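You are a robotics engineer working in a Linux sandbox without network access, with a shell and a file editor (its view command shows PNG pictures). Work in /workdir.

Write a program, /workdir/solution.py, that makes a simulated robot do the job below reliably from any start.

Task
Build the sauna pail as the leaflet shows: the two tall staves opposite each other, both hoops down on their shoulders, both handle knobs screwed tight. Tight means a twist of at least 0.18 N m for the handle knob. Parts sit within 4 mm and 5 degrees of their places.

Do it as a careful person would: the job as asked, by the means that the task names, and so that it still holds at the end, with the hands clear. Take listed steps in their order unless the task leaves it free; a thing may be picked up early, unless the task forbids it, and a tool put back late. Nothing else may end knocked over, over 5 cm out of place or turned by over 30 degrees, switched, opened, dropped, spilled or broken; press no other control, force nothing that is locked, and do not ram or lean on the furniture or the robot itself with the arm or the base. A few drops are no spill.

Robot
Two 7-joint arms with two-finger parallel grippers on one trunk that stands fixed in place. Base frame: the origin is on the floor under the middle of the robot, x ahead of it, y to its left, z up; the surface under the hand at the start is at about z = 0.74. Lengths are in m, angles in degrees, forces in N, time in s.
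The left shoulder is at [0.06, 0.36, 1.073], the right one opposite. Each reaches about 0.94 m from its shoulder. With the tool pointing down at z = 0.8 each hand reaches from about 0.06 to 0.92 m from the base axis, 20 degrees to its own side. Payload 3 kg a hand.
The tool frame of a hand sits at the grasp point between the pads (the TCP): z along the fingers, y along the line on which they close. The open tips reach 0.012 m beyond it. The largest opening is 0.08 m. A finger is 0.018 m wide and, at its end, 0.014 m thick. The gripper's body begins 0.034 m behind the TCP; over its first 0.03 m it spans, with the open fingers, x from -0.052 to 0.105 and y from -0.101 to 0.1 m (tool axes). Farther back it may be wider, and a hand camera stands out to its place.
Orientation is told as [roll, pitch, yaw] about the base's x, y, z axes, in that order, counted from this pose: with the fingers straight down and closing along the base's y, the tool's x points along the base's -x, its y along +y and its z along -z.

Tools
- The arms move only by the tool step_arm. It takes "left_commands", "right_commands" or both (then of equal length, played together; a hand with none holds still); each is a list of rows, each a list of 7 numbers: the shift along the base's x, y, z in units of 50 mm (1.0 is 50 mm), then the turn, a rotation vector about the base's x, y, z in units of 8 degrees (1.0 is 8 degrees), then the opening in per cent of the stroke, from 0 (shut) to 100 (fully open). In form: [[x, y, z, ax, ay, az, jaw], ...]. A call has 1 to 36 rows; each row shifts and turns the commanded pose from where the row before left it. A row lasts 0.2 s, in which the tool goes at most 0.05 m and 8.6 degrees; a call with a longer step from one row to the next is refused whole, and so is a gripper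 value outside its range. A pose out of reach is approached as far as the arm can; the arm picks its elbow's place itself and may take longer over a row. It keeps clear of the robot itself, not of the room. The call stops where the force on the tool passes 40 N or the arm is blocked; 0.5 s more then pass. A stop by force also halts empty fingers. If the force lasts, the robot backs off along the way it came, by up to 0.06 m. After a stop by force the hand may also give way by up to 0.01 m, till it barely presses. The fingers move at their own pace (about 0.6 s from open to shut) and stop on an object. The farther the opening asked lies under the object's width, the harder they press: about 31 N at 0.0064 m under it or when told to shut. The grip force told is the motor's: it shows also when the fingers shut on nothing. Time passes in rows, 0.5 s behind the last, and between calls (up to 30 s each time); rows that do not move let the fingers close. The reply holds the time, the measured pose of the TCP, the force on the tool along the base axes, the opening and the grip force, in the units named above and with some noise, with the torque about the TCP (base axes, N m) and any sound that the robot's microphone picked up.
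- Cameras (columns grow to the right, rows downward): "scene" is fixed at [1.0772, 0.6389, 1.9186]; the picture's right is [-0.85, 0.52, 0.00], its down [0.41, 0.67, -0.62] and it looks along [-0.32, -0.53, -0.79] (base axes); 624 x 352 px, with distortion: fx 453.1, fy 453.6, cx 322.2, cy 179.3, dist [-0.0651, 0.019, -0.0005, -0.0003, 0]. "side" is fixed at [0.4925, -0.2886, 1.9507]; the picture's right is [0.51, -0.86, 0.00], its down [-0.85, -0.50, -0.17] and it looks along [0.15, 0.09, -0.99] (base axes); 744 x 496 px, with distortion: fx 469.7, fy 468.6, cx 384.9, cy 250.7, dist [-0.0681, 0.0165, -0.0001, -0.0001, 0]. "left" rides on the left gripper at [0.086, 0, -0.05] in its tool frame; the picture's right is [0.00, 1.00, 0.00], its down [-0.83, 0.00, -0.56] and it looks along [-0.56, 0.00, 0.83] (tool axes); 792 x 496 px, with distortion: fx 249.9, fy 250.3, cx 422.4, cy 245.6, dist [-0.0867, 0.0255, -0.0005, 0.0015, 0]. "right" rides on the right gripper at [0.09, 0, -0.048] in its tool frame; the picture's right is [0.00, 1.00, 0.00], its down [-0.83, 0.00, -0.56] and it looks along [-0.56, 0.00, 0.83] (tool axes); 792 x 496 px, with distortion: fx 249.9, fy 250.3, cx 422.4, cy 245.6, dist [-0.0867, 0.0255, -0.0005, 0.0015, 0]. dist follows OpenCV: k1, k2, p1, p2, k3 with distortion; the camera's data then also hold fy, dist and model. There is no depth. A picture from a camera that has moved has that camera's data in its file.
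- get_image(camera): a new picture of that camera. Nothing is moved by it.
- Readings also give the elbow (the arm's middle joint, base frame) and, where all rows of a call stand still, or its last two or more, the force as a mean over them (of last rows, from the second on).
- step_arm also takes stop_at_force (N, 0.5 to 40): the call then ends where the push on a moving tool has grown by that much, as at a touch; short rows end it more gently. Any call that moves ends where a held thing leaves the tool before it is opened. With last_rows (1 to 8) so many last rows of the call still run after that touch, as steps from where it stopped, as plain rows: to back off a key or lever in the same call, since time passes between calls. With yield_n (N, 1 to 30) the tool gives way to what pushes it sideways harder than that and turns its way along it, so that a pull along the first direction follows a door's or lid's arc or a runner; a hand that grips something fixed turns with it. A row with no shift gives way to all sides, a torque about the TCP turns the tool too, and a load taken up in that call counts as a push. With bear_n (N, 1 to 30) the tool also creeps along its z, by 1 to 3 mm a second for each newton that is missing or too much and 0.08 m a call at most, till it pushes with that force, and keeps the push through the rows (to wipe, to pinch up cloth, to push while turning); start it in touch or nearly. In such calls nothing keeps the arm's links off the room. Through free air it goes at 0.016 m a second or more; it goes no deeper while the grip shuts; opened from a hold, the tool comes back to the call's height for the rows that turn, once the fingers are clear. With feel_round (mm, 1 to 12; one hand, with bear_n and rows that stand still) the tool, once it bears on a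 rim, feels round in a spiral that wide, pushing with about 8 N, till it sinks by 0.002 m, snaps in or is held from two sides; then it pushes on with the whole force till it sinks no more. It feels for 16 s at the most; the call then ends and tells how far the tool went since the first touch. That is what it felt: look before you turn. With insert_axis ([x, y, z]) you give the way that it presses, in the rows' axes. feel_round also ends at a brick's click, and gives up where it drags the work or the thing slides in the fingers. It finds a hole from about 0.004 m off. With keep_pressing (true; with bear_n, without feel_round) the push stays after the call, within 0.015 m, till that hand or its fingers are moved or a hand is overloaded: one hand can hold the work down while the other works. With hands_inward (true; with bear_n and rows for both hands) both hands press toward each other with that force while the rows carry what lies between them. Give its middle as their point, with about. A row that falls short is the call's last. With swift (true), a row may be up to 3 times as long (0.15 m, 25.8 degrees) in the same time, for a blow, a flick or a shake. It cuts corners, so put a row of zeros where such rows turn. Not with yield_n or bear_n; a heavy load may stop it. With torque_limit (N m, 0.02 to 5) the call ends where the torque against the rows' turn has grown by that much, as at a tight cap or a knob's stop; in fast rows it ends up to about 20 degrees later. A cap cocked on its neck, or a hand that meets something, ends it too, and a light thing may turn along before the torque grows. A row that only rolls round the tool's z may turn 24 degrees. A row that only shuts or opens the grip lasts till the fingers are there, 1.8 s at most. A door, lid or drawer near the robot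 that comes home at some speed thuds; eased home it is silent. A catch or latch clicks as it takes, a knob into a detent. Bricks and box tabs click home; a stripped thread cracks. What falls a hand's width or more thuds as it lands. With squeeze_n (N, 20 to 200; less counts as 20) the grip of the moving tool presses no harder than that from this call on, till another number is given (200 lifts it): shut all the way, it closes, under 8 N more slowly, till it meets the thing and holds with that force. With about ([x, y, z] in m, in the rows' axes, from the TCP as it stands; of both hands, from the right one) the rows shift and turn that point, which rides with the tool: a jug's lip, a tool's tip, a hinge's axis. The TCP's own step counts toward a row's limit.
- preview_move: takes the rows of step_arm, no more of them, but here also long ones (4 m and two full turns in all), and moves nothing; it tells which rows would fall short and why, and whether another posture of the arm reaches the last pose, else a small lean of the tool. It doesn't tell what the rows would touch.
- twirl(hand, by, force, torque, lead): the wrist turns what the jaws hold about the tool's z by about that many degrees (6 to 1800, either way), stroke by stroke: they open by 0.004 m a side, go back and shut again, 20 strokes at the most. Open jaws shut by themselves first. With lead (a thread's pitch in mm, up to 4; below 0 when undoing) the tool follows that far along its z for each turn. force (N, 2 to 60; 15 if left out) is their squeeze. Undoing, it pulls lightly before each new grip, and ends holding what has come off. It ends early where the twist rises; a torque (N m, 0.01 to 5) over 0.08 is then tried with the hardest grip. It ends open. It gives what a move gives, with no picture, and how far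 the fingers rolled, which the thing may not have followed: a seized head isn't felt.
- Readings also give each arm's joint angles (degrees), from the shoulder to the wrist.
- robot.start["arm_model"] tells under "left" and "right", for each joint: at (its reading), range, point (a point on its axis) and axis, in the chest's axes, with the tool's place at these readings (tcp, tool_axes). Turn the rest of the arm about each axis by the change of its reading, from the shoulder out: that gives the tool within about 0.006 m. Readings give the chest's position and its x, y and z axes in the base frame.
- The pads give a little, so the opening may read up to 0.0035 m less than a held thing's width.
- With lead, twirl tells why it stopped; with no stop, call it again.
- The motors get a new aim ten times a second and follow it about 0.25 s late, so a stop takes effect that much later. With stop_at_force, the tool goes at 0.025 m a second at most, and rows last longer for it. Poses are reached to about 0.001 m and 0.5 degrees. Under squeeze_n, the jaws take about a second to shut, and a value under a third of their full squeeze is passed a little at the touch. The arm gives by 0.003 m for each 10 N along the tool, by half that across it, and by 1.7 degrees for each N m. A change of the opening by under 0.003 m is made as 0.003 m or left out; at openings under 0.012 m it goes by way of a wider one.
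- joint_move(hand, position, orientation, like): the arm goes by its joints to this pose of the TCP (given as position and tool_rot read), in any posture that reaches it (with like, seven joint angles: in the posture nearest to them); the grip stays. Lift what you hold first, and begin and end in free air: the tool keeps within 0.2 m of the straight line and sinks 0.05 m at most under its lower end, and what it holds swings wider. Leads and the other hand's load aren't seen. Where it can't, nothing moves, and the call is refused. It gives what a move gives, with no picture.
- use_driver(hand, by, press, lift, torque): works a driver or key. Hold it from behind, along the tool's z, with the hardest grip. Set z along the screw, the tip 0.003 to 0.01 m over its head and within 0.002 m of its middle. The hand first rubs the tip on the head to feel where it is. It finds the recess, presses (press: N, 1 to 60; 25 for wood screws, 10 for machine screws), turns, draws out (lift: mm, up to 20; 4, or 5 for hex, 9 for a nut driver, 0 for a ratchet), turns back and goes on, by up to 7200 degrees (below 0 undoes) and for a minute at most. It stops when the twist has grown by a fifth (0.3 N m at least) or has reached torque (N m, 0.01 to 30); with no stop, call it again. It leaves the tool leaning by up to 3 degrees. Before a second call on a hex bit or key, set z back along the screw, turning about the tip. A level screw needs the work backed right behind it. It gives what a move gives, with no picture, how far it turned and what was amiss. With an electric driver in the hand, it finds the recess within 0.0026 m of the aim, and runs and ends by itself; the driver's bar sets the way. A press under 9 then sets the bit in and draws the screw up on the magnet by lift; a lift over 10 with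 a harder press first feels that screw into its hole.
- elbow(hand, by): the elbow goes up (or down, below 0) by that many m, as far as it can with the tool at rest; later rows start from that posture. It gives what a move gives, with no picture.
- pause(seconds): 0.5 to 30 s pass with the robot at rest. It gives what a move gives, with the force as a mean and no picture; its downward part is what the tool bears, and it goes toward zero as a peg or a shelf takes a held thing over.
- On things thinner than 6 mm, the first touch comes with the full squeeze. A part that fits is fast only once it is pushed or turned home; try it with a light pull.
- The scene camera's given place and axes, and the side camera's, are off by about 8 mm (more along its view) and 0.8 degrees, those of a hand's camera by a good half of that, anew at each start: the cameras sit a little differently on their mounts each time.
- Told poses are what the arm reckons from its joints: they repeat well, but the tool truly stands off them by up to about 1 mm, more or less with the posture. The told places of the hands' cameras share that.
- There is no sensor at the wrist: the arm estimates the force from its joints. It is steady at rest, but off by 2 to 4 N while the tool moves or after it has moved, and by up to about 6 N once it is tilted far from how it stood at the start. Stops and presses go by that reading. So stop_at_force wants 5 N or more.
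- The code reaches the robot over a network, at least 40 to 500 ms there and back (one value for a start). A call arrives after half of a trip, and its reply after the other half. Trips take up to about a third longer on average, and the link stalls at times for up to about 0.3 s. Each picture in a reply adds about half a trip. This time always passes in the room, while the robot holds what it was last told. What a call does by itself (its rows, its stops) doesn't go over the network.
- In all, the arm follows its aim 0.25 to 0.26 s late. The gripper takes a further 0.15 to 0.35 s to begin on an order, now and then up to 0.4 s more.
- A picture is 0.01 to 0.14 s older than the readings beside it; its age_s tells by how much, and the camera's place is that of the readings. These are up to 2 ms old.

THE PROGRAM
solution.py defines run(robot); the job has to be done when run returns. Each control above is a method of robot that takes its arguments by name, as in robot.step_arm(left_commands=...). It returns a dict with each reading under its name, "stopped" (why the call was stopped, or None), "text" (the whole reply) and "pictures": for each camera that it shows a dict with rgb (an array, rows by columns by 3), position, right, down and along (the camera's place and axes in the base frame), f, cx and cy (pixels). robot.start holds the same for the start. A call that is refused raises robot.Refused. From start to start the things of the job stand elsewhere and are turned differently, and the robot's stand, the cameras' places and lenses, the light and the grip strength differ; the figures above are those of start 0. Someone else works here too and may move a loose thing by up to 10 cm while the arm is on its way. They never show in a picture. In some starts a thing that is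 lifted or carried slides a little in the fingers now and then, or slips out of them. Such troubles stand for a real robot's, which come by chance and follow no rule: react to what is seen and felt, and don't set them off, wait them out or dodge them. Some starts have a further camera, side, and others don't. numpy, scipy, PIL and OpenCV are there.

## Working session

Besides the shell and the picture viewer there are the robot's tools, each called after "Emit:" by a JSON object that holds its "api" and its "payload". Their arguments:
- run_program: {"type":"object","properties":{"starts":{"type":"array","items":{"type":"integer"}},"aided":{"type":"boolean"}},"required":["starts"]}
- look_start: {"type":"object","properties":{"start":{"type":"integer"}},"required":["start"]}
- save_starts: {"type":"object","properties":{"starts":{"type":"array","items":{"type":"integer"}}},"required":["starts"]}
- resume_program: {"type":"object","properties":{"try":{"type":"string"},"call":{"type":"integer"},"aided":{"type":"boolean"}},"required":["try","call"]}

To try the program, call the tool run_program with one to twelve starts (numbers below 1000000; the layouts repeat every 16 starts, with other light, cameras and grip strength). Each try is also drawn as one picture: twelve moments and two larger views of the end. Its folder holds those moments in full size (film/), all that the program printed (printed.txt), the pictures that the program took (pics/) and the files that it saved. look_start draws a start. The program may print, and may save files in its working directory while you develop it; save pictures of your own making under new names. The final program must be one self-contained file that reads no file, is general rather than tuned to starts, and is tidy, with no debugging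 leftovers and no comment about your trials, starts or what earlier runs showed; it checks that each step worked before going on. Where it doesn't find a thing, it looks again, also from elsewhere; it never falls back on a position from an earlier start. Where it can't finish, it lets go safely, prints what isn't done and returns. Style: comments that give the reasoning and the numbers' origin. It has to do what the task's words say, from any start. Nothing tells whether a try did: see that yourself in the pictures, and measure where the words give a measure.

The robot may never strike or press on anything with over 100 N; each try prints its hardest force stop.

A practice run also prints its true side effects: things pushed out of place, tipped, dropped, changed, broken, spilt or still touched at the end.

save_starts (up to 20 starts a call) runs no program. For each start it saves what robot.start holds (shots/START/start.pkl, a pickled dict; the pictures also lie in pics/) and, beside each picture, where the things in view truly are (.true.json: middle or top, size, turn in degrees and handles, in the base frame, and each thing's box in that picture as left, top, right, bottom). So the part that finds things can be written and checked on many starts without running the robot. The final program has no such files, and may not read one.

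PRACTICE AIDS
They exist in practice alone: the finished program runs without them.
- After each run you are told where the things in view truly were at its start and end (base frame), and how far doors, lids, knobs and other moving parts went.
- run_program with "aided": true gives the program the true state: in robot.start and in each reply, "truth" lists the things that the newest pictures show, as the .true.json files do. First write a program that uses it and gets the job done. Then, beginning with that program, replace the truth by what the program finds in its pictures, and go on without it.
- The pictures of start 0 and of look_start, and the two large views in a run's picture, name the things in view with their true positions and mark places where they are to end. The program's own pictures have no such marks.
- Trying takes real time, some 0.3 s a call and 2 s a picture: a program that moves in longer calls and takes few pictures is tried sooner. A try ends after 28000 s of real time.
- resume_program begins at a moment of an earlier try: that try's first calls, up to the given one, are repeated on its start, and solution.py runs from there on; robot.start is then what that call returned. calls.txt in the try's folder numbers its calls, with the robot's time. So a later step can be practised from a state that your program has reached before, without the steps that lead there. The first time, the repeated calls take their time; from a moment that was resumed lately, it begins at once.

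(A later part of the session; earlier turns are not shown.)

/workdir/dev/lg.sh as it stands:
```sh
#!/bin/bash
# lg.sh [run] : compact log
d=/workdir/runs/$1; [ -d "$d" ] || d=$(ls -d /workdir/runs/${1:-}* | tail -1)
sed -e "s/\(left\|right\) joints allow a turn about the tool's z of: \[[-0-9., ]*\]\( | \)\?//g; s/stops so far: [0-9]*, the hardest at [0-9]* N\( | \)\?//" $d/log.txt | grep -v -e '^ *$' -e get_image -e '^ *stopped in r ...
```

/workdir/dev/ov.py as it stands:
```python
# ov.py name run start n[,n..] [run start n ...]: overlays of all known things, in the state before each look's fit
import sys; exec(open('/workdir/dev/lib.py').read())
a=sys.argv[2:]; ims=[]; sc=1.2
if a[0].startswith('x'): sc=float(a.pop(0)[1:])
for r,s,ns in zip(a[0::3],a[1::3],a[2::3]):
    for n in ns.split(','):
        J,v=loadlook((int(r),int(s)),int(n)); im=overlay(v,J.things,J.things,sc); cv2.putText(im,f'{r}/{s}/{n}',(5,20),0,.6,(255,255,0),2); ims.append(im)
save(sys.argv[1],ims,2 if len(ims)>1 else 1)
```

```bash
cd /workdir && cat dev/debug.py; cat dev/mock.py
```

```text
# ===================== DEV ONLY =====================
import pickle, time, base64, traceback
_run = run
class Tap:
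    def __init__(s, robot): s.r = robot; s.n = 0; s.clock = 0; s.start = robot.start; s.Refused = robot.Refused; s.log = open('log.txt', 'w')
    def __getattr__(s, name):
        def call(**kw):
            rep = getattr(s.r, name)(**kw); s.n += 1; s.clock = rep.get('clock', s.clock); s.last = rep
            h = kw.get('hand') or ('left' if 'left_commands' in kw else 'right')
            if name != 'get_image' and h + '_position' in rep:
                s.log.write(f"#{s.n} t={s.clock:.1f} {name} {h} rows={len(kw.get(h + '_commands', []))} { {k: v for k, v in kw.items() if 'commands' not in k and k != 'hand'} } p={rep[h + '_position']} r={rep[h + '_tool_rot']} F={rep[h + '_contact_force']} M={rep[h + '_moment']} w={rep[h + '_gripper_width']} g={rep[h + '_gripper_force']} q={np.round(rep[h + '_joint angles']).astype(int).tolist()} stop={rep['stopped']}\n")
                extra = [l for l in rep['text'].splitlines() if l.strip() and not l.split(':')[0].strip().startswith(('left_', 'right_', 'clock', 'chest'))]
                if extra: s.log.write('    ' + ' | '.join(extra)[:600] + '\n')
            else: s.log.write(f"#{s.n} {name} {kw if name == 'get_image' else rep.get('text', '')[:300]}\n")
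            s.log.flush()
            return rep
        return call
def say(*a): TAP.log.write('  > ' + ' '.join(map(str, a)) + '\n'); TAP.log.flush()
def show(t): return f"{t.name} {np.round(t.position*1e3,1)} yaw {yaw_of(t.pose):.1f} tilt {tilt_of(t.pose):.1f}"
def delta(a, b):
    d = inverse(a) @ b; return f"{np.round(d[:3,3]*1e3,1)} {np.round(Rotation.from_matrix(d[:3,:3]).as_rotvec(degrees=True),1)}"
SHAPES = {k: v for k, v in list(globals().items()) if isinstance(v, Shape)}
class Pick(pickle.Pickler):
    def persistent_id(s, o):
        if isinstance(o, Shape): return next((k for k, v in SHAPES.items() if v is o), None)
        if isinstance(o, Tap): return 'robot'
class Unpick(pickle.Unpickler):
    def persistent_load(s, k): return TAP if k == 'robot' else SHAPES[k]
def plain(job):
    ts = job.things
    def ref(v):
        if isinstance(v, Thing): return ('T', next(i for i, t in enumerate(allt) if t is v))
        if isinstance(v, Place): return ('P', (v.local, ref(v.parent)))
        if isinstance(v, Arm): return ('A', v.name)
        if isinstance(v, Grip): return ('G', tuple(v))
        if isinstance(v, list): return ('L', [ref(x) for x in v])
        if isinstance(v, dict): return ('D', {k: ref(x) for k, x in v.items()})
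        return ('V', v)
    allt = [job.pail, job.rack, job.wide, job.narrow, job.liner, job.bar] + job.knobs + job.staves
    T = [(t.name, next((k for k, v in SHAPES.items() if v is t.shape), None), t.local, ref(t.parent)) for t in allt]
    J = {k: ref(v) for k, v in vars(job).items() if k not in ('robot', 'left', 'right', 'views')}
    A = {a.name: {k: ref(v) for k, v in vars(a).items() if k != 'robot'} for a in (job.left, job.right)}
    return dict(T=T, J=J, A=A)
def restore(job, st):
    allt = [job.pail, job.rack, job.wide, job.narrow, job.liner, job.bar] + job.knobs + job.staves
    def de(r):
        k, v = r
        return allt[v] if k == 'T' else Place(v[0], de(v[1])) if k == 'P' else Grip(*v) if k == 'G' else getattr(job, v) if k == 'A' else [de(x) for x in v] if k == 'L' else {a: de(x) for a, x in v.items()} if k == 'D' else v
    for t, (n, s, l, p) in zip(allt, st['T']): t.name, t.shape, t.local, t.parent = n, SHAPES[s] if s else t.shape, l, de(p)
    for k, v in st['J'].items():
        if not isinstance(getattr(type(job), k, None), property): setattr(job, k, de(v))
    for n, a in st['A'].items():
        for k, v in a.items(): setattr(getattr(job, n), k, de(v))
def checkpoint(tag):
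    if TAP: pickle.dump(plain(JOB), open(f'state_{TAP.n:03d}.pkl', 'wb')); say('STATE', TAP.n, tag)
def overlay(view, group, things, scale=1.5):
    P, T, O, K = view.outline(group, things); im = cv2.resize(view.lens['rgb'], None, fx=scale, fy=scale, interpolation=cv2.INTER_CUBIC)
    if len(P):
        off, slope, c = view.edges(P, T, O, K, 0.002); u = (view.project(P) + .5) * scale - .5
        ok = (np.abs(off) < np.maximum(1.5, 0.0012 * np.linalg.norm(slope, axis=1))) & (c > 1.5 * FAINT)
        for p, g, k in zip(u, ok, K): cv2.circle(im, (int(round(p[0])), int(round(p[1]))), 1, ((0, 255, 0) if k != 2 else (0, 255, 255)) if g else ((255, 0, 0) if k != 2 else (255, 0, 255)), -1)
    return np.ascontiguousarray(im[::-1, ::-1])
def hook(cls, name, after=None, before=None):
    if not hasattr(cls, name): return
    old = getattr(cls, name)
    def new(self, *a, **k):
        c = before(self, *a, **k) if before else None
        r = old(self, *a, **k)
        if after: after(self, c, r, *a, **k)
        return r
    setattr(cls, name, new)
def _looked(arm, c, view):
    view.n = TAP.n; lens = dict(view.lens); lens['rgb'] = cv2.imencode('.png', lens['rgb'])[1]
    pickle.dump(dict(lens=lens, arm=arm.name, state=plain(JOB), truth=TAP.last.get('truth')), open(f'look_{TAP.n:03d}.pkl', 'wb'))
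def _tracked(job, c, ok, thing, views, *a, **k):
    m = match(job.group(thing), views, job.things)
    say('track', thing.name, 'ok' if ok else 'FAILED', f'{m[0]:.2f} n={m[1]:.0f}', 'moved', delta(c, thing.pose), '->', show(thing))
def _searched(job, c, ok, thing, views, *a, **k):
    ts = job.things + [t for t in job.group(thing) if t not in job.things]; m = match(job.group(thing), views, ts)
    say('search', ok, f'{m[0]:.2f} n={m[1]:.0f}', show(thing))
TAP = JOB = None
def install():
    hook(Arm, 'look', _looked)
    hook(Bench, 'track', _tracked, lambda j, t, *a, **k: t.pose)
    hook(Bench, 'search', _searched)
    hook(Bench, 'follow', lambda j, c, ok, arm, views: say('follow', arm.held.name, 'ok' if arm.in_sight else 'FAILED', '%.2f n=%.0f' % match([arm.held], views, j.things), 'SLID' * (c is not arm.grasp), 'in hand', delta(arm.grip.pose @ np.eye(4), inverse(arm.held.local))), lambda j, arm, v: arm.grasp)
    hook(Bench, 'pick', before=lambda j, arm, t, g, *a, **k: say('PICK', arm.name, show(t), np.round(tool_angles(g.pose)), np.round(g.pose[:3, 3], 3)))
    hook(Bench, 'travel', lambda j, c, r, arm, goal, *a, **k: say('arrived', delta(goal, arm.pose), 'posture', (lambda p: p and (round(p.last_joint), round(p.swivel), round(p.stretch, 3), np.round(p.elbow, 2)))(arm.posture(goal)), 'elbow', np.round(arm.elbow, 2)))
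    hook(Job, 'calibrate', lambda j, c, r, arm, *a, **k: say('mount', arm.name, delta(np.eye(4), arm.mount), show(j.pail)))
    for n in MARKS: hook(Job, n, before=lambda j, *a, n=n, **k: checkpoint(n + ' ' + ' '.join(x.name if isinstance(x, Thing) else str(np.round(tool_angles(x.pose))) if isinstance(x, Grip) else str(x) if isinstance(x, int) else '' for x in a)))
    build = Job.build
    def logged(self):
        try: build(self)
        except Trouble as e:
            say('GAVE UP', e, ' < '.join(f'{f.name}:{f.lineno}' for f in traceback.extract_tb((e.__cause__ or e).__traceback__)[::-1] if f.name != 'new')); raise
    Job.build = logged
    old = Trouble.__init__
    def init(self, *a): old(self, *a); say('TROUBLE', *a); print(TAP.n, *a)
    Trouble.__init__ = init
MARKS = ['draw', 'next_stave', 'set_part', 'set_knob', 'inspect', 'locate', 'put_back', 'finish', 'tighten']
def run(robot):
    global TAP
    TAP = Tap(robot); install(); old = Job.__init__
    def init(self, robot):
        global JOB
        JOB = self
        if RESUME:
            now = robot.start; st, first, n = pickle.loads(base64.b64decode(RESUME)); robot.start = first; TAP.n = n
            old(self, robot); restore(self, st)
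        else: old(self, robot)
    Job.__init__ = init
    try: (MAIN if 'MAIN' in globals() else _run)(TAP)
    except Exception as e:
        where = ' < '.join(f'{f.name}:{f.lineno}' for f in traceback.extract_tb(e.__traceback__)[::-1] if f.name not in ('new', 'run'))
        say('EXC', repr(e), where); print('EXC', repr(e)[:200], where[:200])
    checkpoint('end'); print('calls', TAP.n, 'clock', TAP.clock, 'cpu', round(time.process_time()))
# offline dry run of the motion logic: ideal robot, no pictures.  mock.py [q] [v] layout[:seed] ...
import sys
exec(open('/workdir/dev/lib.py').read())
VERB='v' in sys.argv
def say(*a): pass
class Mock(Fake):
    class Refused(Exception): pass
    def __init__(s,k): super().__init__(k); s.t=0; s.n=0; s.pics=0; s.maxsw=0; s.grip=0
    def reply(s,stopped=None):
        r={'stopped':stopped,'text':'','clock':s.t}
        for a in (s.job.left,s.job.right):
            y,p,ro=tool_angles(a.pose); po=a.posture(a.pose,a.joints[6]); q=list(a.joints)
            if po: q[6]=po.last_joint
            r.update({a.name+'_position':a.position.copy(),a.name+'_tool_rot':[ro,p,y],a.name+'_gripper_width':a.width,a.name+'_contact_force':[0,0,0],a.name+'_moment':[0,0,0.3*(a.opening==0)],a.name+'_joint angles':q,a.name+'_elbow':po.elbow if po else a.elbow})
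        return r
    def step_arm(s,left_commands=None,right_commands=None,**k):
        a=s.job.left if left_commands else s.job.right; rows=left_commands or right_commands; s.t+=0.8+0.2*len(rows); s.n+=1
        P=a.pose.copy(); bad=0
        for r in rows:
            assert np.linalg.norm(r[:3])<=1 and np.linalg.norm(r[3:6])*8<=8.6,r
            P[:3,3]+=np.array(r[:3])*.05; P[:3,:3]=Rotation.from_rotvec(np.array(r[3:6])*8,degrees=True).as_matrix()@P[:3,:3]
            po=a.posture(P,a.joints[6])
            if po is None: bad+=1
            else: s.maxsw=max(s.maxsw,po.swivel); a.joints=[0]*6+[po.last_joint]
        if bad: print('   !! unreachable rows',bad,np.round(P[:3,3],3),np.round(tool_angles(P)))
        a.pose=P; a.width=rows[-1][6]*0.0008 or s.grip
        if a.held is not None and a.held.shape is KNOB and 'stop_at_force' in k and a.position[2]>0.9:
            d=min(np.linalg.norm((a.held.position-s.job.filled[j].position)[:2]) for j in (0,6))
            a.pose=shifted(a.pose,(s.job.pail.position[2]+BOTTOM_HEIGHT+STUD_HEIGHT-0.003*(d<0.003)-a.held.position[2])*UP)
        return s.reply()
    def elbow(s,**k): return s.reply()
    def pause(s,**k): return s.reply()
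    def twirl(s,**k): s.job.right.pose=shifted(s.job.right.pose,-0.006*UP); s.t+=180; return s.reply('twist')
def look(a): a.robot.pics+=1
Arm.look=look; Bench.track=lambda *a,**k:True
def follow(self,arm,views): arm.in_sight=True
Bench.follow=follow
def sits(self,t,seat,views):
    if len(views)<2: print('   !! side views',len(views))
    return True
Bench.sits=sits
def fk(self,knob,seat):
    a=self.right; a.set_opening(0.044); a.go((shifted(a.pose,0.015*UP),FINE)); knob.local=seat.local
Job.find_knob=fk
def cal(self,arm,thing,angles,views=()):
    n=len(self.views_of(arm,thing.position,angles,0.13))
    if n<3: print('   !! calibration views',n)
    arm.calibrated=True; return True
Job.calibrate=cal
_pick=Bench.pick
def pick(self,arm,thing,grip,target,*a):
    self.robot.grip=grip.width
    if target.parent is None: self.notes.append(f'move {thing.name}({arm.name[0]},{np.linalg.norm(target.position-thing.position)*100:.0f}cm,{wrap(yaw_of(target.pose)-yaw_of(thing.pose)):.0f},lean{tool_angles(grip.pose)[1]:.0f}{"" if self.filled else ",early"})')
    elif arm is self.left: self.notes.append('L:'+thing.name)
    return _pick(self,arm,thing,grip,target,*a)
Bench.pick=pick
_draw=Job.draw
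def draw(self,t,shift): self.notes.append(f'draw {np.round(shift[:2]*100)}'); return _draw(self,t,shift)
Job.draw=draw
_init=Trouble.__init__
def tinit(s,*a): _init(s,*a); VERB and print('   trouble',*a)
Trouble.__init__=tinit
def first_state(k):
    for run in (30,31,32,29,10,9,8):
        fs=sorted(glob.glob(f'/workdir/runs/{run:03d}_start*/state_*.pkl'))
        for f in fs:
            n=int(f.split('start')[1].split('/')[0])
            if n%16==k: return dict(pickle.load(open(f,'rb')),run=(run,n),n=int(f[-7:-4]))
def mockjob(k,seed=0):
    M=Mock(0); J=Job(M); M.job=J; st=first_state(k)
    if st is None: return None,None
    allt=[J.pail,J.rack,J.wide,J.narrow,J.liner,J.bar]+J.knobs+J.staves
    for t,(n,s,l,p) in zip(allt,st['T']):
        t.shape=SHAPES[s]; t.local=l if t in J.staves else on_table(l)
        if t in J.staves: t.name=n
    J.things=allt; S=loadstate(st['run'],st['n']); J.top=bare_table([loadlook(st['run'],n,S)[1] for n in looks(st['run'])[:4]],S.things); J.notes=[]
    if seed:
        rng=np.random.default_rng(seed*16+k); t=([J.pail]*2+J.parts)[seed%8]
        while True:
            pose=frame(t.position+rng.uniform(0.04,0.1)*heading(rng.uniform(0,360)),yaw_of(t.pose)+rng.uniform(-20,20)); c=carry(pose,t.shape.corners)[:,:2]
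            if J.room([t]).gaps([(t.shape,pose)]).min()>0.01 and (c>TABLE_TOP[0]-0.02).all(): break
        J.notes.append(f'[{t.name} {np.round((pose-t.pose)[:2,3]*100)}]'); t.pose=pose
    for a in (J.left,J.right): a.go((shifted(a.pose,(1.12-a.position[2])*UP),FREE))
    J.park(J.left); J.right.calibrated=True
    return J,M
if sys.argv[0].endswith('mock.py'):
  quick='q' in sys.argv
  for arg in [a for a in sys.argv[1:] if a not in 'qv']:
    J,M=mockjob(*map(int,arg.split(':'))); t=time.time()
    if J is None: continue
    try:
        if quick:
            J.attempt(J.next_stave)
            for s,g,j in J.plan_staves(): s.place=Place(SLOTS[j],J.pail)
            J.travel(J.right,tool((0.6,-0.2,1.1)))
        J.build(); J.finish(); r='ok'
    except Trouble as e: r='TROUBLE '+str(e)
    print(arg,r,f'phi={yaw_of(J.pail.pose):.0f} t={M.t:.0f} cpu={time.time()-t:.0f} sw={M.maxsw:.0f}',' '.join(J.notes),flush=True)
```

```bash
cd /workdir && dev/lg.sh 030_start15 | awk '/^#6[0-9] /{f=1} f' | head -70 | cut -c1-220
```

```text
#60 t=148.9 right rows=3 p=[0.6586, -0.2536, 1.0202] r=[0.3, -36.1, 125.4] F=[1.3, 0.2, 0.1] w=0.0043 g=28.0
 > follow tall stave ok 0.82 n=62 in hand [-29.8 2.1 -26.7] [-3.3 -0. -4.7]
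 > track pail ok 1.00 n=168 moved [-0.1 -0.1 -0.] [-0. -0. 0.] -> pail [729.7 -217. 740.5] yaw 30.5 tilt 0.1
#62 t=150.8 right rows=10 touch p=[0.6571, -0.252, 1.0156] r=[-0.8, -40.1, 126.9] F=[0.9, -0.6, 0.8] w=0.0043 g=27.5 stop=row 6: TOUCH
 > follow tall stave ok 0.75 n=68 in hand [-29.5 2.4 -26.7] [-3. 0.1 -4.8]
 > track pail ok 1.00 n=134 moved [-0.2 -0.3 -0.] [0. 0. 0.] -> pail [729.7 -217.3 740.5] yaw 30.5 tilt 0.1
 > excess tall stave 22.0 of -3 [-0.2 -1.6 21.9] [-0.3 -0.1 0.3]
#64 t=153.5 right rows=3 p=[0.6563, -0.2524, 1.0194] r=[-0.8, -40.1, 126.9] F=[0.5, 0.3, -1.0] w=0.0043 g=28.1
 > follow tall stave ok 0.77 n=69 in hand [-29.4 2.4 -26.7] [-3.1 0.3 -4.8]
 > track pail ok 1.00 n=128 moved [0. 0.2 0.2] [0. 0. -0.] -> pail [729.7 -217.1 740.7] yaw 30.5 tilt 0.1
#66 t=156.8 right rows=10 touch p=[0.6563, -0.2536, 1.0158] r=[-0.8, -39.6, 127.5] F=[0.6, 0.1, 0.1] w=0.0043 g=28.1 stop=row 6: TOUCH
 > follow tall stave ok 0.77 n=65 in hand [-29.6 2.4 -26.4] [-3.1 -0.1 -4.9]
 > track pail ok 1.00 n=138 moved [0. -0.1 -0.3] [-0. -0. 0.1] -> pail [729.7 -217.2 740.4] yaw 30.6 tilt 0.1
 > excess tall stave 22.1 of -3 [0.6 2.5 22.] [0.5 0. 0.6]
#68 t=159.4 right rows=3 p=[0.6563, -0.2536, 1.0199] r=[-0.9, -39.6, 127.5] F=[0.2, 0.2, -1.1] w=0.0043 g=27.9
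 > follow tall stave ok 0.77 n=67 in hand [-29.4 2.4 -26.6] [-3.2 0.1 -4.9]
 > track pail ok 1.00 n=133 moved [-0.1 -0. 0.2] [0. 0. -0.] -> pail [729.7 -217.2 740.7] yaw 30.5 tilt 0.1
#70 t=162.8 right rows=10 touch p=[0.6582, -0.2519, 1.0157] r=[-0.8, -39.6, 125.9] F=[0.7, -0.3, 0.4] w=0.0043 g=28.3 stop=row 6: TOUCH
 > follow tall stave ok 0.73 n=64 in hand [-29.7 2.3 -26.6] [-3. -0.6 -4.8]
 > track pail ok 1.00 n=140 moved [0. -0.2 -0.2] [0. 0. -0.] -> pail [729.8 -217.3 740.4] yaw 30.5 tilt 0.1
 > excess tall stave 22.0 of -3 [-1.6 3.8 21.6] [0.9 0.1 -0.7]
#72 t=165.5 right rows=3 p=[0.657, -0.2517, 1.0197] r=[-0.8, -39.6, 125.9] F=[0.6, 0.8, -0.9] w=0.0043 g=28.0
 > follow tall stave ok 0.89 n=71 SLID in hand [-26.6 2.5 -24.7] [-5.3 2.2 -8.1]
 > track pail ok 1.00 n=136 moved [-0. 0.3 0.1] [-0. -0. 0.] -> pail [729.6 -217.1 740.6] yaw 30.5 tilt 0.1
#74 t=168.7 right rows=10 touch p=[0.6588, -0.2544, 1.0152] r=[-1.1, -37.6, 130.2] F=[1.7, 0.1, 1.8] w=0.0043 g=27.7 stop=row 5: TOUCH
 > follow tall stave ok 0.86 n=67 in hand [-26.6 2.3 -24.7] [-5.3 2.5 -8.2]
 > track pail ok 1.00 n=145 moved [-0.2 -0. -0.] [-0. 0. -0.1] -> pail [729.5 -217.2 740.5] yaw 30.5 tilt 0.1
 > excess tall stave 24.8 of -3 [-0.2 0.4 24.7] [-0.3 -0.1 -0.6]
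#76 t=170.1 right rows=3 p=[0.6583, -0.2542, 1.0176] r=[-1.1, -37.7, 130.3] F=[-1.1, -0.9, -0.2] w=0.0043 g=28.0
 > follow tall stave ok 0.88 n=66 in hand [-26.6 2.3 -24.9] [-5.3 2. -8.2]
 > track pail ok 1.00 n=143 moved [0.1 -0.1 -0.] [-0. -0. 0.] -> pail [729.6 -217.2 740.5] yaw 30.5 tilt 0.1
#78 t=171.9 right rows=10 touch p=[0.6565, -0.253, 1.0157] r=[-1.1, -37.7, 131.3] F=[0.8, 0.6, 1.1] w=0.0043 g=28.0 stop=row 5: TOUCH
 > follow tall stave ok 0.86 n=66 in hand [-26.5 2.1 -24.6] [-5.4 2.5 -8.3]
 > track pail ok 1.00 n=136 moved [0. 0.2 0.2] [0. 0. -0.] -> pail [729.6 -217.1 740.7] yaw 30.5 tilt 0.1
 > excess tall stave 25.3 of -3 [0.8 -2.4 25.1] [-0.4 -0.1 0.3]
#80 t=173.3 right rows=3 p=[0.6562, -0.2531, 1.0176] r=[-1.1, -37.7, 131.3] F=[0.2, -0.1, -1.1] w=0.0043 g=27.9
 > follow tall stave ok 0.85 n=70 in hand [-26.5 2.1 -24.6] [-5.4 3. -8.3]
 > track pail ok 1.00 n=132 moved [0. -0.1 -0.1] [-0. -0. 0.] -> pail [729.6 -217.2 740.6] yaw 30.5 tilt 0.1
 > TROUBLE the tall stave is caught
 > STATE 81 put_back 
 > TROUBLE no clear way for the right arm
 > STATE 81 put_back 
 > TROUBLE no clear way for the right arm
 > STATE 81 put_back 
 > TROUBLE no clear way for the right arm
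 > STATE 81 put_back 
 > TROUBLE no clear way for the right arm
 > TROUBLE no clear way for the right arm
 > GAVE UP no clear way for the right arm route:877 < travel:880 < lower:1061 < put_back:1576 < attempt:1601
 > STATE 81 finish 
#82 t=174.5 left rows=2 p=[0.4503, 0.5001, 1.1201] r=[0.0, 0.0, 0.0] F=[0.8, 1.0, -0.6] w=0.0799 g=0.0
#83 t=178.2 right rows=15 p=[0.6541, -0.3249, 0.9912] r=[-0.8, -37.2, 131.5] F=[0.1, -0.8, 0.9] w=0.0043 g=27.7
 > arrived [-0.8 -0.6 1.5] [-0.5 -0.3 -0.1] posture (-144, 2, (0.612), ([0.28, -0.37, 1.31])) elbow [0.28 -0.41 1.31]
 > follow tall stave ok 0.87 n=70 in hand [-26.7 2.3 -24.6] [-5.4 2.3 -8.2]
#85 t=179.9 right rows=9 touch p=[0.6548, -0.3249, 0.9874] r=[-0.9, -37.1, 131.5] F=[0.4, 0.2, 0.9] w=0.0043 g=28.4 stop=row 5: TOUCH
#86 t=181.4 right rows=2 p=[0.6548, -0.325, 0.9874] r=[-0.9, -37.1, 131.5] F=[0.5, 0.2, 0.7] w=0.0362 g=0.0
#87 t=182.9 right rows=2 p=[0.6547, -0.325, 0.9874] r=[-0.9, -37.1, 131.0] F=[-0.5, 0.1, 1.2] w=0.0402 g=0.1
 heard: thud, thud
#88 t=187.7 right rows=21 p=[0.4486, -0.4999, 1.1209] r=[0.1, 0.1, 0.2] F=[1.6, 0.8, -1.6] w=0.0402 g=0.0
 > arrived [1.4 0.1 -0.9] [-0.1 0.1 -0.2] posture (-20, 0, (0.413), ([0. , -0.34, 1.39])) elbow [0.02 -0.29 1.39]
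 > STATE 88 end
```

```bash
cd /workdir && dev/lg.sh 030_start15 | awk '/^#3[0-9] /{f=1} /^#60 /{exit} f' | cut -c1-220
```

```text
#30 t=88.2 elbow right rows=0 {'by': 0.027797796984117662} p=[0.6375, 0.1775, 1.017] r=[0.3, -29.9, 94.5] F=[-0.5, -0.5, -0.9] w=0.0365 g=0.2
 > arrived [1.3 0.6 2.7] [-0.3 0.1 0.3] posture (-72, 1, (0.656), ([0.27, -0.2 , 1.27])) elbow [0.29 -0.23 1.26]
 > track rack ok 0.93 n=155 moved [-0.9 -0.2 0.5] [-0.1 -0. -0.1] -> rack [612.8 95.5 740.5] yaw -175.4 tilt 0.1
#32 t=91.2 right rows=11 p=[0.6387, 0.1776, 0.9533] r=[-0.2, -30.1, 94.8] F=[-0.4, -0.7, 1.3] w=0.0365 g=0.0
#33 t=92.5 right rows=2 p=[0.6387, 0.1776, 0.9534] r=[-0.1, -30.1, 94.7] F=[-0.6, -0.7, 1.5] w=0.0103 g=28.5
#34 t=96.1 right rows=15 p=[0.6386, 0.1778, 1.118] r=[-0.2, -30.1, 94.7] F=[0.1, 0.1, -1.5] w=0.0103 g=27.8
 > follow tall stave ok 0.94 n=62 in hand [-0.3 0.5 0.1] [-0. -0. 0.1]
#36 t=101.9 right rows=25 p=[0.8054, -0.1741, 1.0145] r=[0.0, -29.6, -59.5] F=[0.6, 0.5, -1.4] w=0.0103 g=28.2
 > arrived [0.1 1.6 -0.3] [-0.1 0.3 -0.2] posture (92, 1, (0.669), ([0.31, -0.27, 1.26])) elbow [0.3 -0.22 1.25]
 > follow tall stave ok 0.98 n=87 in hand [0. 0.6 -0.1] [-0.2 -0.1 -0.2]
 > track pail ok 1.00 n=186 moved [0.2 -0.3 -0.2] [-0.1 0. 0.] -> pail [730. -217.7 740.] yaw 30.4 tilt 0.0
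#38 t=104.9 right rows=11 touch p=[0.8023, -0.1746, 0.9796] r=[0.1, -30.1, -59.6] F=[2.0, -0.1, -1.1] w=0.0103 g=27.9
 > follow tall stave ok 0.96 n=85 in hand [-0. 0.6 -0.1] [-0.1 -0.1 -0.]
 > track pail ok 1.00 n=179 moved [-0.1 0.1 -0.] [0. 0. -0.] -> pail [729.9 -217.7 740.] yaw 30.4 tilt 0.0
 > excess tall stave 25.5 of 26 [5.6 -0.1 25.4] [0. 0. 0.]
#40 t=108.1 right rows=12 touch p=[0.7974, -0.1773, 0.9545] r=[0.1, -30.2, -59.6] F=[0.2, 0.1, 4.0] w=0.0103 g=28.1
 > follow tall stave ok 0.95 n=80 in hand [0.1 0.7 -0.2] [-0.1 -0.5 -0.2]
 > track pail ok 1.00 n=173 moved [-0.1 -0.1 0.1] [0. 0. 0.] -> pail [729.8 -217.8 740.1] yaw 30.4 tilt 0.1
 > excess tall stave 0.3 of -3 [0.1 1.2 0.2] [0.3 -0. -0.1]
#42 t=110.1 right rows=2 p=[0.7973, -0.1774, 0.9545] r=[0.1, -30.2, -59.6] F=[0.8, 0.2, -0.1] w=0.0362 g=0.0
 > STATE 42 next_stave 
 > PICK right tall stave [634.9 230.2 767.7] yaw -175.4 tilt 0.1 [-90. -40. 0.] [-0. 0. 0.186]
#43 t=117.3 right rows=28 p=[0.6349, 0.2306, 1.0178] r=[0.0, -40.0, 94.5] F=[0.8, -0.1, -0.9] w=0.0362 g=0.2
#44 t=118.7 elbow right rows=0 {'by': 0.03202036613669823} p=[0.6341, 0.2314, 1.0182] r=[0.0, -40.1, 94.5] F=[0.2, -0.1, 0.2] w=0.0362 g=0.0
 > arrived [0.5 0.7 2.9] [0. -0. 0.2] posture (-78, 1, (0.671), ([0.27, -0.18, 1.24])) elbow [0.3 -0.21 1.24]
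 > track rack ok 0.95 n=83 moved [0.7 0.5 -0.3] [0. -0.1 -0.2] -> rack [612.1 95. 740.2] yaw -175.5 tilt 0.0
#46 t=121.6 right rows=11 p=[0.6358, 0.2304, 0.9529] r=[0.0, -40.0, 94.4] F=[1.5, -0.3, 1.4] w=0.0362 g=0.0
#47 t=123.2 right rows=2 p=[0.6356, 0.2305, 0.9525] r=[-0.2, -39.6, 94.6] F=[0.6, 0.0, 0.6] w=0.0103 g=28.3
#48 t=126.7 right rows=15 p=[0.6356, 0.2295, 1.1185] r=[0.0, -40.0, 94.4] F=[0.6, 0.3, -1.4] w=0.0041 g=27.9
 > follow tall stave ok 0.90 n=54 SLID in hand [-13.6 1.8 -17.7] [-3.4 -1.3 -3.6]
#50 t=136.1 right rows=30 p=[0.6552, -0.2619, 1.0366] r=[0.5, -41.4, 125.3] F=[0.5, 0.1, 1.0] w=0.0041 g=28.3
 > arrived [-0.9 -0.1 0.6] [-0.2 0. -0.1] posture (-134, 2, (0.618), ([0.27, -0.36, 1.32])) elbow [0.27 -0.4 1.32]
 > follow tall stave ok 0.90 n=66 in hand [-13.8 2. -19.5] [-2.9 1.1 -3.5]
 > track pail ok 1.00 n=128 moved [0.1 0.8 0.3] [0.1 0. 0.] -> pail [729.5 -217.1 740.4] yaw 30.4 tilt 0.1
#52 t=138.8 right rows=11 touch p=[0.6555, -0.2618, 1.0162] r=[0.2, -38.9, 124.6] F=[0.6, -0.6, 0.3] w=0.0041 g=28.1 stop=row 10: TOUCH
 > follow tall stave ok 0.84 n=79 in hand [-12.9 1.2 -19.4] [-3. 2.2 -3.6]
 > track pail ok 0.99 n=170 moved [0.2 -0.1 0.] [-0. -0. -0.] -> pail [729.6 -217.1 740.5] yaw 30.4 tilt 0.1
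 > excess tall stave 39.8 of 26 [6.9 -4.7 39.3] [-1.1 -0. -0.5]
#54 t=141.2 right rows=8 p=[0.6555, -0.2617, 1.0376] r=[0.1, -38.8, 124.6] F=[0.5, 1.9, -1.6] w=0.0041 g=27.9
 > follow tall stave ok 0.80 n=72 in hand [-12. 1.1 -18.] [-2.8 1.8 -3.7]
 > track pail ok 1.00 n=153 moved [0.1 0.1 0.1] [0. -0. 0.] -> pail [729.7 -217. 740.5] yaw 30.5 tilt 0.1
#56 t=143.8 right rows=11 touch p=[0.657, -0.2618, 1.0162] r=[0.0, -38.3, 125.2] F=[0.2, 0.5, 1.0] w=0.0041 g=27.4 stop=row 9: TOUCH
 > follow tall stave ok 0.97 n=75 SLID in hand [-29. 1.4 -28.8] [-3.3 3.7 -4.2]
 > track pail ok 1.00 n=170 moved [-0. 0.2 -0.1] [0. 0. 0.] -> pail [729.6 -216.9 740.4] yaw 30.5 tilt 0.1
 > excess tall stave 22.1 of 26 [5.8 -2.1 21.2] [-2.1 -0.1 -0.6]
#58 t=147.5 right rows=12 touch p=[0.6586, -0.2538, 1.0156] r=[0.3, -36.1, 125.4] F=[0.5, 0.4, -1.0] w=0.0043 g=28.0 stop=row 8: TOUCH
 > follow tall stave ok 0.86 n=64 in hand [-29.9 2.1 -26.6] [-3.4 0.3 -4.9]
 > track pail ok 0.99 n=169 moved [0.2 -0.1 0.1] [-0. -0. 0.] -> pail [729.8 -216.9 740.5] yaw 30.5 tilt 0.1
 > excess tall stave 24.0 of -3 [0.6 16.3 22.5] [3.6 -0.3 -0.8]
```

```bash
cd /workdir && grep -n -e 'SLID' -e 'heard' -e 'TROUBLE' -e 'FAILED' runs/030_start*/log.txt | sed 's/runs.030_//; s/log.txt://' | sed -e "s/\(left\|right\) joints allow a turn about the tool's z of: \[[-0-9., ]*\]\( | \)\?//g; s/stops so far: [0-9]*, the hardest at [0-9]* N\( | \)\?//" | cut -c1-170 | grep -v 'no clear way' | head -120
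```

```text
start14/582:  > track pail FAILED 0.61 n=10 moved [0. 0. 0.] [0. 0. 0.] -> pail [ 724.3 -204.1  739.4] yaw 21.8 tilt 0.1
start15/117:  > follow tall stave ok 0.90 n=54 SLID in hand [-13.6   1.8 -17.7] [-3.4 -1.3 -3.6]
start15/138:  > follow tall stave ok 0.97 n=75 SLID in hand [-29.    1.4 -28.8] [-3.3  3.7 -4.2]
start15/183:  > follow tall stave ok 0.89 n=71 SLID in hand [-26.6   2.5 -24.7] [-5.3  2.2 -8.1]
start15/207:  > TROUBLE the tall stave is caught
start15/231:    heard: thud, thud
start16/268:  > TROUBLE the short stave is not in the fingers
start16/597:  > track pail FAILED 0.83 n=8 moved [0. 0. 0.] [ 0. -0. -0.] -> pail [ 728.8 -178.7  739.2] yaw 34.1 tilt 0.1
start16/622:  > track narrow hoop FAILED 0.01 n=100 moved [0. 0. 0.] [-0. -0.  0.] -> narrow hoop [ 819.9 -459.5  740.3] yaw 88.8 tilt 0.1
start16/629:  > TROUBLE the narrow hoop is not where it was
start16/735:  > follow liner ok 0.78 n=34 SLID in hand [-2.3 -1.8 -6.5] [ 1.8  0.3 -0. ]
start16/856:  > track pail FAILED 0.56 n=175 moved [0. 0. 0.] [0. 0. 0.] -> pail [ 729.5 -181.1  740.7] yaw 34.2 tilt 0.2
start16/857:  > track pail FAILED 0.56 n=175 moved [0. 0. 0.] [0. 0. 0.] -> pail [ 729.5 -181.1  740.7] yaw 34.2 tilt 0.2
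start16/864:  > TROUBLE the pail is not where it was
start16/878:  > track pail FAILED 0.66 n=239 moved [0. 0. 0.] [0. 0. 0.] -> pail [ 729.2 -181.   741.7] yaw 34.2 tilt 0.1
start16/879:  > track pail FAILED 0.66 n=239 moved [0. 0. 0.] [0. 0. 0.] -> pail [ 729.2 -181.   741.7] yaw 34.2 tilt 0.1
start16/886:  > TROUBLE the pail is not where it was
start16/900:  > track pail FAILED 0.59 n=224 moved [0. 0. 0.] [0. 0. 0.] -> pail [ 729.5 -180.4  741.3] yaw 34.0 tilt 0.1
start16/901:  > track pail FAILED 0.59 n=224 moved [0. 0. 0.] [0. 0. 0.] -> pail [ 729.5 -180.4  741.3] yaw 34.0 tilt 0.1
start16/908:  > TROUBLE the pail is not where it was
start16/922:  > track pail FAILED 0.62 n=217 moved [0. 0. 0.] [0. 0. 0.] -> pail [ 729.  -180.5  741.4] yaw 33.9 tilt 0.1
start16/923:  > track pail FAILED 0.62 n=217 moved [0. 0. 0.] [0. 0. 0.] -> pail [ 729.  -180.5  741.4] yaw 33.9 tilt 0.1
start16/930:  > TROUBLE the pail is not where it was
start16/944:  > track pail FAILED 0.60 n=225 moved [0. 0. 0.] [ 0.  0. -0.] -> pail [ 729.7 -180.6  741.3] yaw 33.9 tilt 0.0
start16/945:  > track pail FAILED 0.60 n=225 moved [0. 0. 0.] [0. 0. 0.] -> pail [ 729.7 -180.6  741.3] yaw 33.9 tilt 0.0
start16/952:  > TROUBLE the pail is not where it was
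start16/953:  > TROUBLE the pail is not where it was
start17/557:  > track pail FAILED 0.21 n=6 moved [0. 0. 0.] [0. 0. 0.] -> pail [ 726.8 -208.8  738.6] yaw 40.8 tilt 0.1
start17/844:  > TROUBLE the first knob won't go on its stud
start17/927:  > track pail FAILED 0.60 n=238 moved [0. 0. 0.] [0. 0. 0.] -> pail [ 727.8 -208.2  740.1] yaw 41.6 tilt 0.1
start17/928:  > track pail FAILED 0.60 n=238 moved [0. 0. 0.] [0. 0. 0.] -> pail [ 727.8 -208.2  740.1] yaw 41.6 tilt 0.1
start17/935:  > TROUBLE the pail is not where it was
start17/949:  > track pail FAILED 0.61 n=251 moved [0. 0. 0.] [ 0. -0.  0.] -> pail [ 728.3 -208.3  739.8] yaw 41.3 tilt 0.1
start17/950:  > track pail FAILED 0.61 n=251 moved [0. 0. 0.] [-0.  0. -0.] -> pail [ 728.3 -208.3  739.8] yaw 41.3 tilt 0.1
start17/957:  > TROUBLE the pail is not where it was
start17/971:  > track pail FAILED 0.64 n=253 moved [0. 0. 0.] [0. 0. 0.] -> pail [ 728.3 -208.4  740.1] yaw 41.4 tilt 0.2
start17/972:  > track pail FAILED 0.64 n=253 moved [0. 0. 0.] [0. 0. 0.] -> pail [ 728.3 -208.4  740.1] yaw 41.4 tilt 0.2
start17/979:  > TROUBLE the pail is not where it was
start17/993:  > track pail FAILED 0.62 n=246 moved [0. 0. 0.] [0. 0. 0.] -> pail [ 728.7 -208.5  740. ] yaw 41.3 tilt 0.3
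start17/994:  > track pail FAILED 0.62 n=246 moved [0. 0. 0.] [0. 0. 0.] -> pail [ 728.7 -208.5  740. ] yaw 41.3 tilt 0.3
start17/1001:  > TROUBLE the pail is not where it was
start17/1002:  > TROUBLE the pail is not where it was
start18/86:  > track pail FAILED 0.01 n=187 moved [0. 0. 0.] [0. 0. 0.] -> pail [ 734.2 -195.7  740.9] yaw 31.2 tilt 0.1
start18/93:  > TROUBLE the pail is not where it was
start18/183:  > follow tall stave ok 0.92 n=58 SLID in hand [-18.8   0.9 -17. ] [-0.2  1.7 -0.1]
start18/647:  > track pail FAILED 0.31 n=3 moved [0. 0. 0.] [-0.  0.  0.] -> pail [ 740.4 -200.2  739.4] yaw 31.5 tilt 0.1
start18/752:  > track liner FAILED 0.77 n=87 moved [0. 0. 0.] [0. 0. 0.] -> liner [ 615.1 -572.4  740.7] yaw -8.7 tilt 0.1
start18/759:  > TROUBLE the liner is not where it was
start18/766:  > track liner FAILED 0.76 n=94 moved [0. 0. 0.] [0. 0. 0.] -> liner [ 615.8 -572.2  740.4] yaw -11.4 tilt 0.0
start18/773:  > TROUBLE the liner is not where it was
start18/852:  > track tall stave FAILED 0.83 n=14 moved [ 0. -0.  0.] [0. 0. 0.] -> tall stave [ 672.9 -244.6  768.9] yaw -148.1 tilt 0.0
start18/890:  > TROUBLE the first knob is not in the fingers
start19/475:    heard: thud, thud, thud, thud
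start19/479:  > follow short stave ok 0.75 n=55 SLID in hand [ 3.8  0.5 -1.9] [ 0.5 11.1  0.2]
start19/486:  > follow short stave FAILED 0.31 n=54  in hand [ 3.8  0.5 -1.9] [ 0.5 11.1  0.2]
start19/487:  > track rack FAILED 0.01 n=211 moved [0. 0. 0.] [0. 0. 0.] -> rack [600.4  92.8 741.1] yaw 176.6 tilt 0.1
start19/519:  > TROUBLE the rack is not where it was
start19/525:  > follow short stave FAILED 0.28 n=52  in hand [ 3.8  0.5 -1.9] [ 0.5 11.1  0.2]
start19/526:  > track rack FAILED 0.02 n=212 moved [0. 0. 0.] [0. 0. 0.] -> rack [600.4  92.8 741.1] yaw 176.6 tilt 0.1
start19/558:  > TROUBLE the rack is not where it was
start19/564:  > follow short stave FAILED 0.34 n=52  in hand [ 3.8  0.5 -1.9] [ 0.5 11.1  0.2]
start19/565:  > track rack FAILED 0.01 n=213 moved [0. 0. 0.] [0. 0. 0.] -> rack [600.4  92.8 741.1] yaw 176.6 tilt 0.1
start19/597:  > TROUBLE the rack is not where it was
start19/603:  > follow short stave FAILED 0.41 n=52  in hand [ 3.8  0.5 -1.9] [ 0.5 11.1  0.2]
start19/604:  > track rack FAILED 0.01 n=210 moved [0. 0. 0.] [0. 0. 0.] -> rack [600.4  92.8 741.1] yaw 176.6 tilt 0.1
start19/636:  > TROUBLE the rack is not where it was
start19/637:  > TROUBLE the rack is not where it was
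start19/644:  > TROUBLE the right arm fell short
start19/647:  > TROUBLE the right arm fell short
start20/584:  > track pail FAILED 0.77 n=12 moved [0. 0. 0.] [0. 0. 0.] -> pail [ 746.4 -233.3  738.1] yaw 16.1 tilt 0.1
start20/607:  > track narrow hoop FAILED 0.03 n=99 moved [0. 0. 0.] [0. 0. 0.] -> narrow hoop [ 825.8 -452.4  740.2] yaw 89.2 tilt 0.0
start20/614:  > TROUBLE the narrow hoop is not where it was
start20/695:  > track pail FAILED 0.89 n=11 moved [0. 0. 0.] [0. 0. 0.] -> pail [ 746.3 -231.6  741.5] yaw 16.8 tilt 0.0
start20/900:  > track pail FAILED 0.60 n=202 moved [0. 0. 0.] [ 0.  0. -0.] -> pail [ 745.8 -231.3  741. ] yaw 16.6 tilt 0.4
start20/901:  > track pail FAILED 0.60 n=202 moved [0. 0. 0.] [0. 0. 0.] -> pail [ 745.8 -231.3  741. ] yaw 16.6 tilt 0.4
start20/908:  > TROUBLE the pail is not where it was
start20/922:  > track pail FAILED 0.43 n=181 moved [0. 0. 0.] [0. 0. 0.] -> pail [ 745.4 -231.1  741.6] yaw 16.8 tilt 0.3
start20/923:  > track pail FAILED 0.43 n=181 moved [0. 0. 0.] [0. 0. 0.] -> pail [ 745.4 -231.1  741.6] yaw 16.8 tilt 0.3
start20/930:  > TROUBLE the pail is not where it was
start20/944:  > track pail FAILED 0.39 n=179 moved [0. 0. 0.] [ 0. -0. -0.] -> pail [ 745.6 -230.9  741.6] yaw 17.3 tilt 0.1
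start20/945:  > track pail FAILED 0.39 n=179 moved [0. 0. 0.] [ 0.  0. -0.] -> pail [ 745.6 -230.9  741.6] yaw 17.3 tilt 0.1
start20/952:  > TROUBLE the pail is not where it was
start20/966:  > track pail FAILED 0.48 n=176 moved [0. 0. 0.] [ 0.  0. -0.] -> pail [ 745.9 -230.8  741.6] yaw 17.5 tilt 0.1
start20/967:  > track pail FAILED 0.48 n=176 moved [0. 0. 0.] [0. 0. 0.] -> pail [ 745.9 -230.8  741.6] yaw 17.5 tilt 0.1
start20/974:  > TROUBLE the pail is not where it was
start20/988:  > track pail FAILED 0.57 n=231 moved [0. 0. 0.] [0. 0. 0.] -> pail [ 745.8 -230.5  741.7] yaw 17.4 tilt 0.2
start20/989:  > track pail FAILED 0.57 n=231 moved [0. 0. 0.] [0. 0. 0.] -> pail [ 745.8 -230.5  741.7] yaw 17.4 tilt 0.2
start20/996:  > TROUBLE the pail is not where it was
start20/997:  > TROUBLE the pail is not where it was
start21/282:    heard: thud | stopped in row 10 (right hand): the held thing left the tool; the commanded pose is now the measured one
start21/283:  > TROUBLE the short stave is not in the fingers
start21/305:  > TROUBLE the short stave is not to be found
start21/327:  > TROUBLE the short stave is not to be found
start21/349:  > TROUBLE the short stave is not to be found
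start21/371:  > TROUBLE the short stave is not to be found
start21/372:  > TROUBLE the short stave is not to be found
start22/314:  > follow short stave ok 0.90 n=21 SLID in hand [-5.9  0.8 -1. ] [ 0.3  7.2 -0.2]
start22/315:  > TROUBLE the short stave has slid in the fingers
start22/321:  > follow short stave ok 0.93 n=48 SLID in hand [-1.1  0.9 -1.2] [ 0.6 -0.  -0.2]
start22/462:  > follow short stave ok 0.89 n=65 SLID in hand [-21.1  -0.3 -11.4] [-3.2  5.9  0.5]
start22/463:  > TROUBLE the short stave has slid in the fingers
start22/482:  > follow short stave ok 0.72 n=66 SLID in hand [-21.1  -0.4 -12.8] [-0.7 13.   0.5]
start23/80:  > TROUBLE the pail's bottom did not follow
start23/90:  > TROUBLE the right arm was stopped: stopped in row 9 (right hand): the force on the tool passed its limit at 40 N (the readings are from after the stop); th
start23/104:  > TROUBLE the pail's bottom did not follow
start23/632:  > track pail FAILED 0.56 n=8 moved [0. 0. 0.] [0. 0. 0.] -> pail [ 729.5 -205.9  738.8] yaw 13.6 tilt 0.1
start23/714:  > track liner FAILED 0.73 n=87 moved [0. 0. 0.] [0. 0. 0.] -> liner [ 611.2 -549.6  740.4] yaw -6.8 tilt 0.0
start23/721:  > TROUBLE the liner is not where it was
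start23/882:  > track pail FAILED 0.55 n=218 moved [0. 0. 0.] [0. 0. 0.] -> pail [ 727.1 -204.7  740.7] yaw 14.1 tilt 0.5
start23/883:  > track pail FAILED 0.55 n=218 moved [0. 0. 0.] [0. 0. 0.] -> pail [ 727.1 -204.7  740.7] yaw 14.1 tilt 0.5
start23/890:  > TROUBLE the pail is not where it was
start23/904:  > track pail FAILED 0.58 n=176 moved [0. 0. 0.] [0. 0. 0.] -> pail [ 727.1 -204.4  741. ] yaw 14.3 tilt 0.4
start23/905:  > track pail FAILED 0.58 n=176 moved [0. 0. 0.] [0. 0. 0.] -> pail [ 727.1 -204.4  741. ] yaw 14.3 tilt 0.4
start23/912:  > TROUBLE the pail is not where it was
start23/1071:  > TROUBLE the second knob won't go on its stud
start24/76:  > TROUBLE the right arm was stopped: stopped in row 9 (right hand): the force on the tool passed its limit at 40 N (the readings are from after the stop); th
start24/90:  > TROUBLE the pail's bottom did not follow
start24/566:  > track wide hoop FAILED 0.34 n=160 moved [0. 0. 0.] [0. 0. 0.] -> wide hoop [850.   69.  740.3] yaw 127.4 tilt 0.0
start24/573:  > TROUBLE the wide hoop is not where it was
start24/685:  > track pail FAILED 0.88 n=12 moved [0. 0. 0.] [0. 0. 0.] -> pail [ 745.7 -204.   740.4] yaw 33.1 tilt 0.1
```

```bash
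cd /workdir && python dev/ov.py a x1.1 30 15 49,51,57,63 && for s in 21 28 16; do echo == $s; dev/lg.sh 030_start$s | grep -B9 -m1 'not in the fingers' | cut -c1-200; done
```

```text
== 21
#105 t=270.0 right rows=18 p=[0.5866, 0.1581, 0.9253] r=[0.0, 0.0, 83.9] F=[-0.8, -0.2, -1.1] w=0.036 g=0.0
 > arrived [-0.2 0.2 2.9] [0. -0.1 0.] posture (-40, 1, (0.654), ([0.25, -0.16, 1.25])) elbow [0.29 -0.2 1.24]
 > track rack ok 0.98 n=289 moved [-0.2 -0.4 -0.2] [-0.1 -0. -0.1] -> rack [617.4 128.2 741.1] yaw 173.8 tilt 0.1
#107 t=272.9 right rows=9 p=[0.5871, 0.1594, 0.8789] r=[0.0, 0.0, 83.9] F=[0.0, 2.4, 1.7] w=0.036 g=0.0
#108 t=274.4 right rows=2 p=[0.5871, 0.1593, 0.8791] r=[0.0, -0.1, 83.9] F=[0.0, 2.4, 1.8] w=0.012 g=19.7
#109 t=278.1 right rows=15 p=[0.5872, 0.1583, 1.0435] r=[0.3, 0.2, 83.9] F=[0.2, 1.6, -2.2] w=0.012 g=20.2
 > follow short stave ok 0.98 n=52 in hand [0.2 0.8 -0.3] [0.1 -0. -0.]
#111 t=281.0 right rows=12 p=[0.6608, -0.158, 1.0455] r=[0.3, -0.4, 64.9] F=[-0.8, 1.2, 1.0] w=0.0 g=15.9 stop=row 10: the held thing left the tool
 heard: thud | row 10: the held thing left the tool
 > TROUBLE the short stave is not in the fingers
== 28
 > STATE 48 next_stave 
 > PICK right tall stave [644.8 264.2 767.8] yaw -177.9 tilt 0.1 [-90. -53. 0.] [-0. 0. 0.186]
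#49 t=130.4 right rows=28 p=[0.6435, 0.2633, 1.0182] r=[-0.1, -53.2, 92.5] F=[-0.7, -1.1, 1.5] w=0.0362 g=0.1
#50 t=132.5 elbow right rows=0 {'by': 0.08688418620499916} p=[0.6441, 0.2631, 1.0186] r=[-0.2, -53.2, 92.5] F=[-0.9, -0.9, 1.5] w=0.0362 g=0.0
 > arrived [2.3 0.9 0.6] [-0.1 -0.1 -0.2] posture (-88, 3, (0.681), ([0.27, -0.16, 1.22])) elbow [0.31 -0.2 1.21]
 > track rack ok 0.90 n=36 moved [2.1 1.5 0.1] [-0. -0.1 -1.] -> rack [614.7 129. 740.7] yaw -178.8 tilt 0.1
#52 t=135.4 right rows=11 p=[0.6448, 0.2618, 0.9539] r=[0.3, -52.7, 91.2] F=[-0.5, -0.7, 1.6] w=0.0362 g=0.2
#53 t=136.9 right rows=2 p=[0.6447, 0.2619, 0.9537] r=[0.3, -52.7, 90.7] F=[-0.7, -0.7, 1.0] w=0.0102 g=35.9
#54 t=139.0 right rows=15 p=[0.6453, 0.2616, 1.0554] r=[-0.1, -53.1, 91.4] F=[-1.3, 0.0, 0.7] w=0.0 g=26.8 stop=row 9: the held thing left the tool
 > TROUBLE the tall stave is not in the fingers
== 16
#100 t=297.8 right rows=2 p=[0.7754, -0.2456, 0.8802] r=[0.2, 0.6, -145.9] F=[-0.9, -1.0, 2.5] w=0.036 g=0.1
 > STATE 100 next_stave 
 > PICK right short stave [561.9 -27.8 768.] yaw 174.6 tilt 0.0 [90. -30. -0.] [0.001 -0.005 0.111]
#101 t=305.3 right rows=26 p=[0.5613, -0.0222, 0.925] r=[-0.2, -30.3, -95.2] F=[-0.4, -0.8, 0.9] w=0.036 g=0.0
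 > arrived [2. -0.6 2.4] [0.1 -0.3 -0.2] posture (-204, 23, (0.605), ([0.29, -0.27, 1.28])) elbow [0.28 -0.26 1.29]
 > track rack ok 0.96 n=96 moved [0.5 0.5 -0.2] [0.1 0.1 0.1] -> rack [606.7 100.5 740.8] yaw 174.6 tilt 0.1
#103 t=308.7 right rows=9 p=[0.5612, -0.0208, 0.8786] r=[0.3, -30.0, -95.4] F=[0.2, -0.6, 0.9] w=0.036 g=0.0
#104 t=310.4 right rows=2 p=[0.5611, -0.0207, 0.8785] r=[0.2, -30.0, -95.4] F=[0.1, -0.2, 1.0] w=0.0117 g=20.7
#105 t=312.3 right rows=15 p=[0.561, -0.0213, 0.9392] r=[0.3, -29.9, -95.4] F=[0.8, -0.5, 0.9] w=0.0 g=16.7 stop=row 6: the held thing left the tool
 > TROUBLE the short stave is not in the fingers
```

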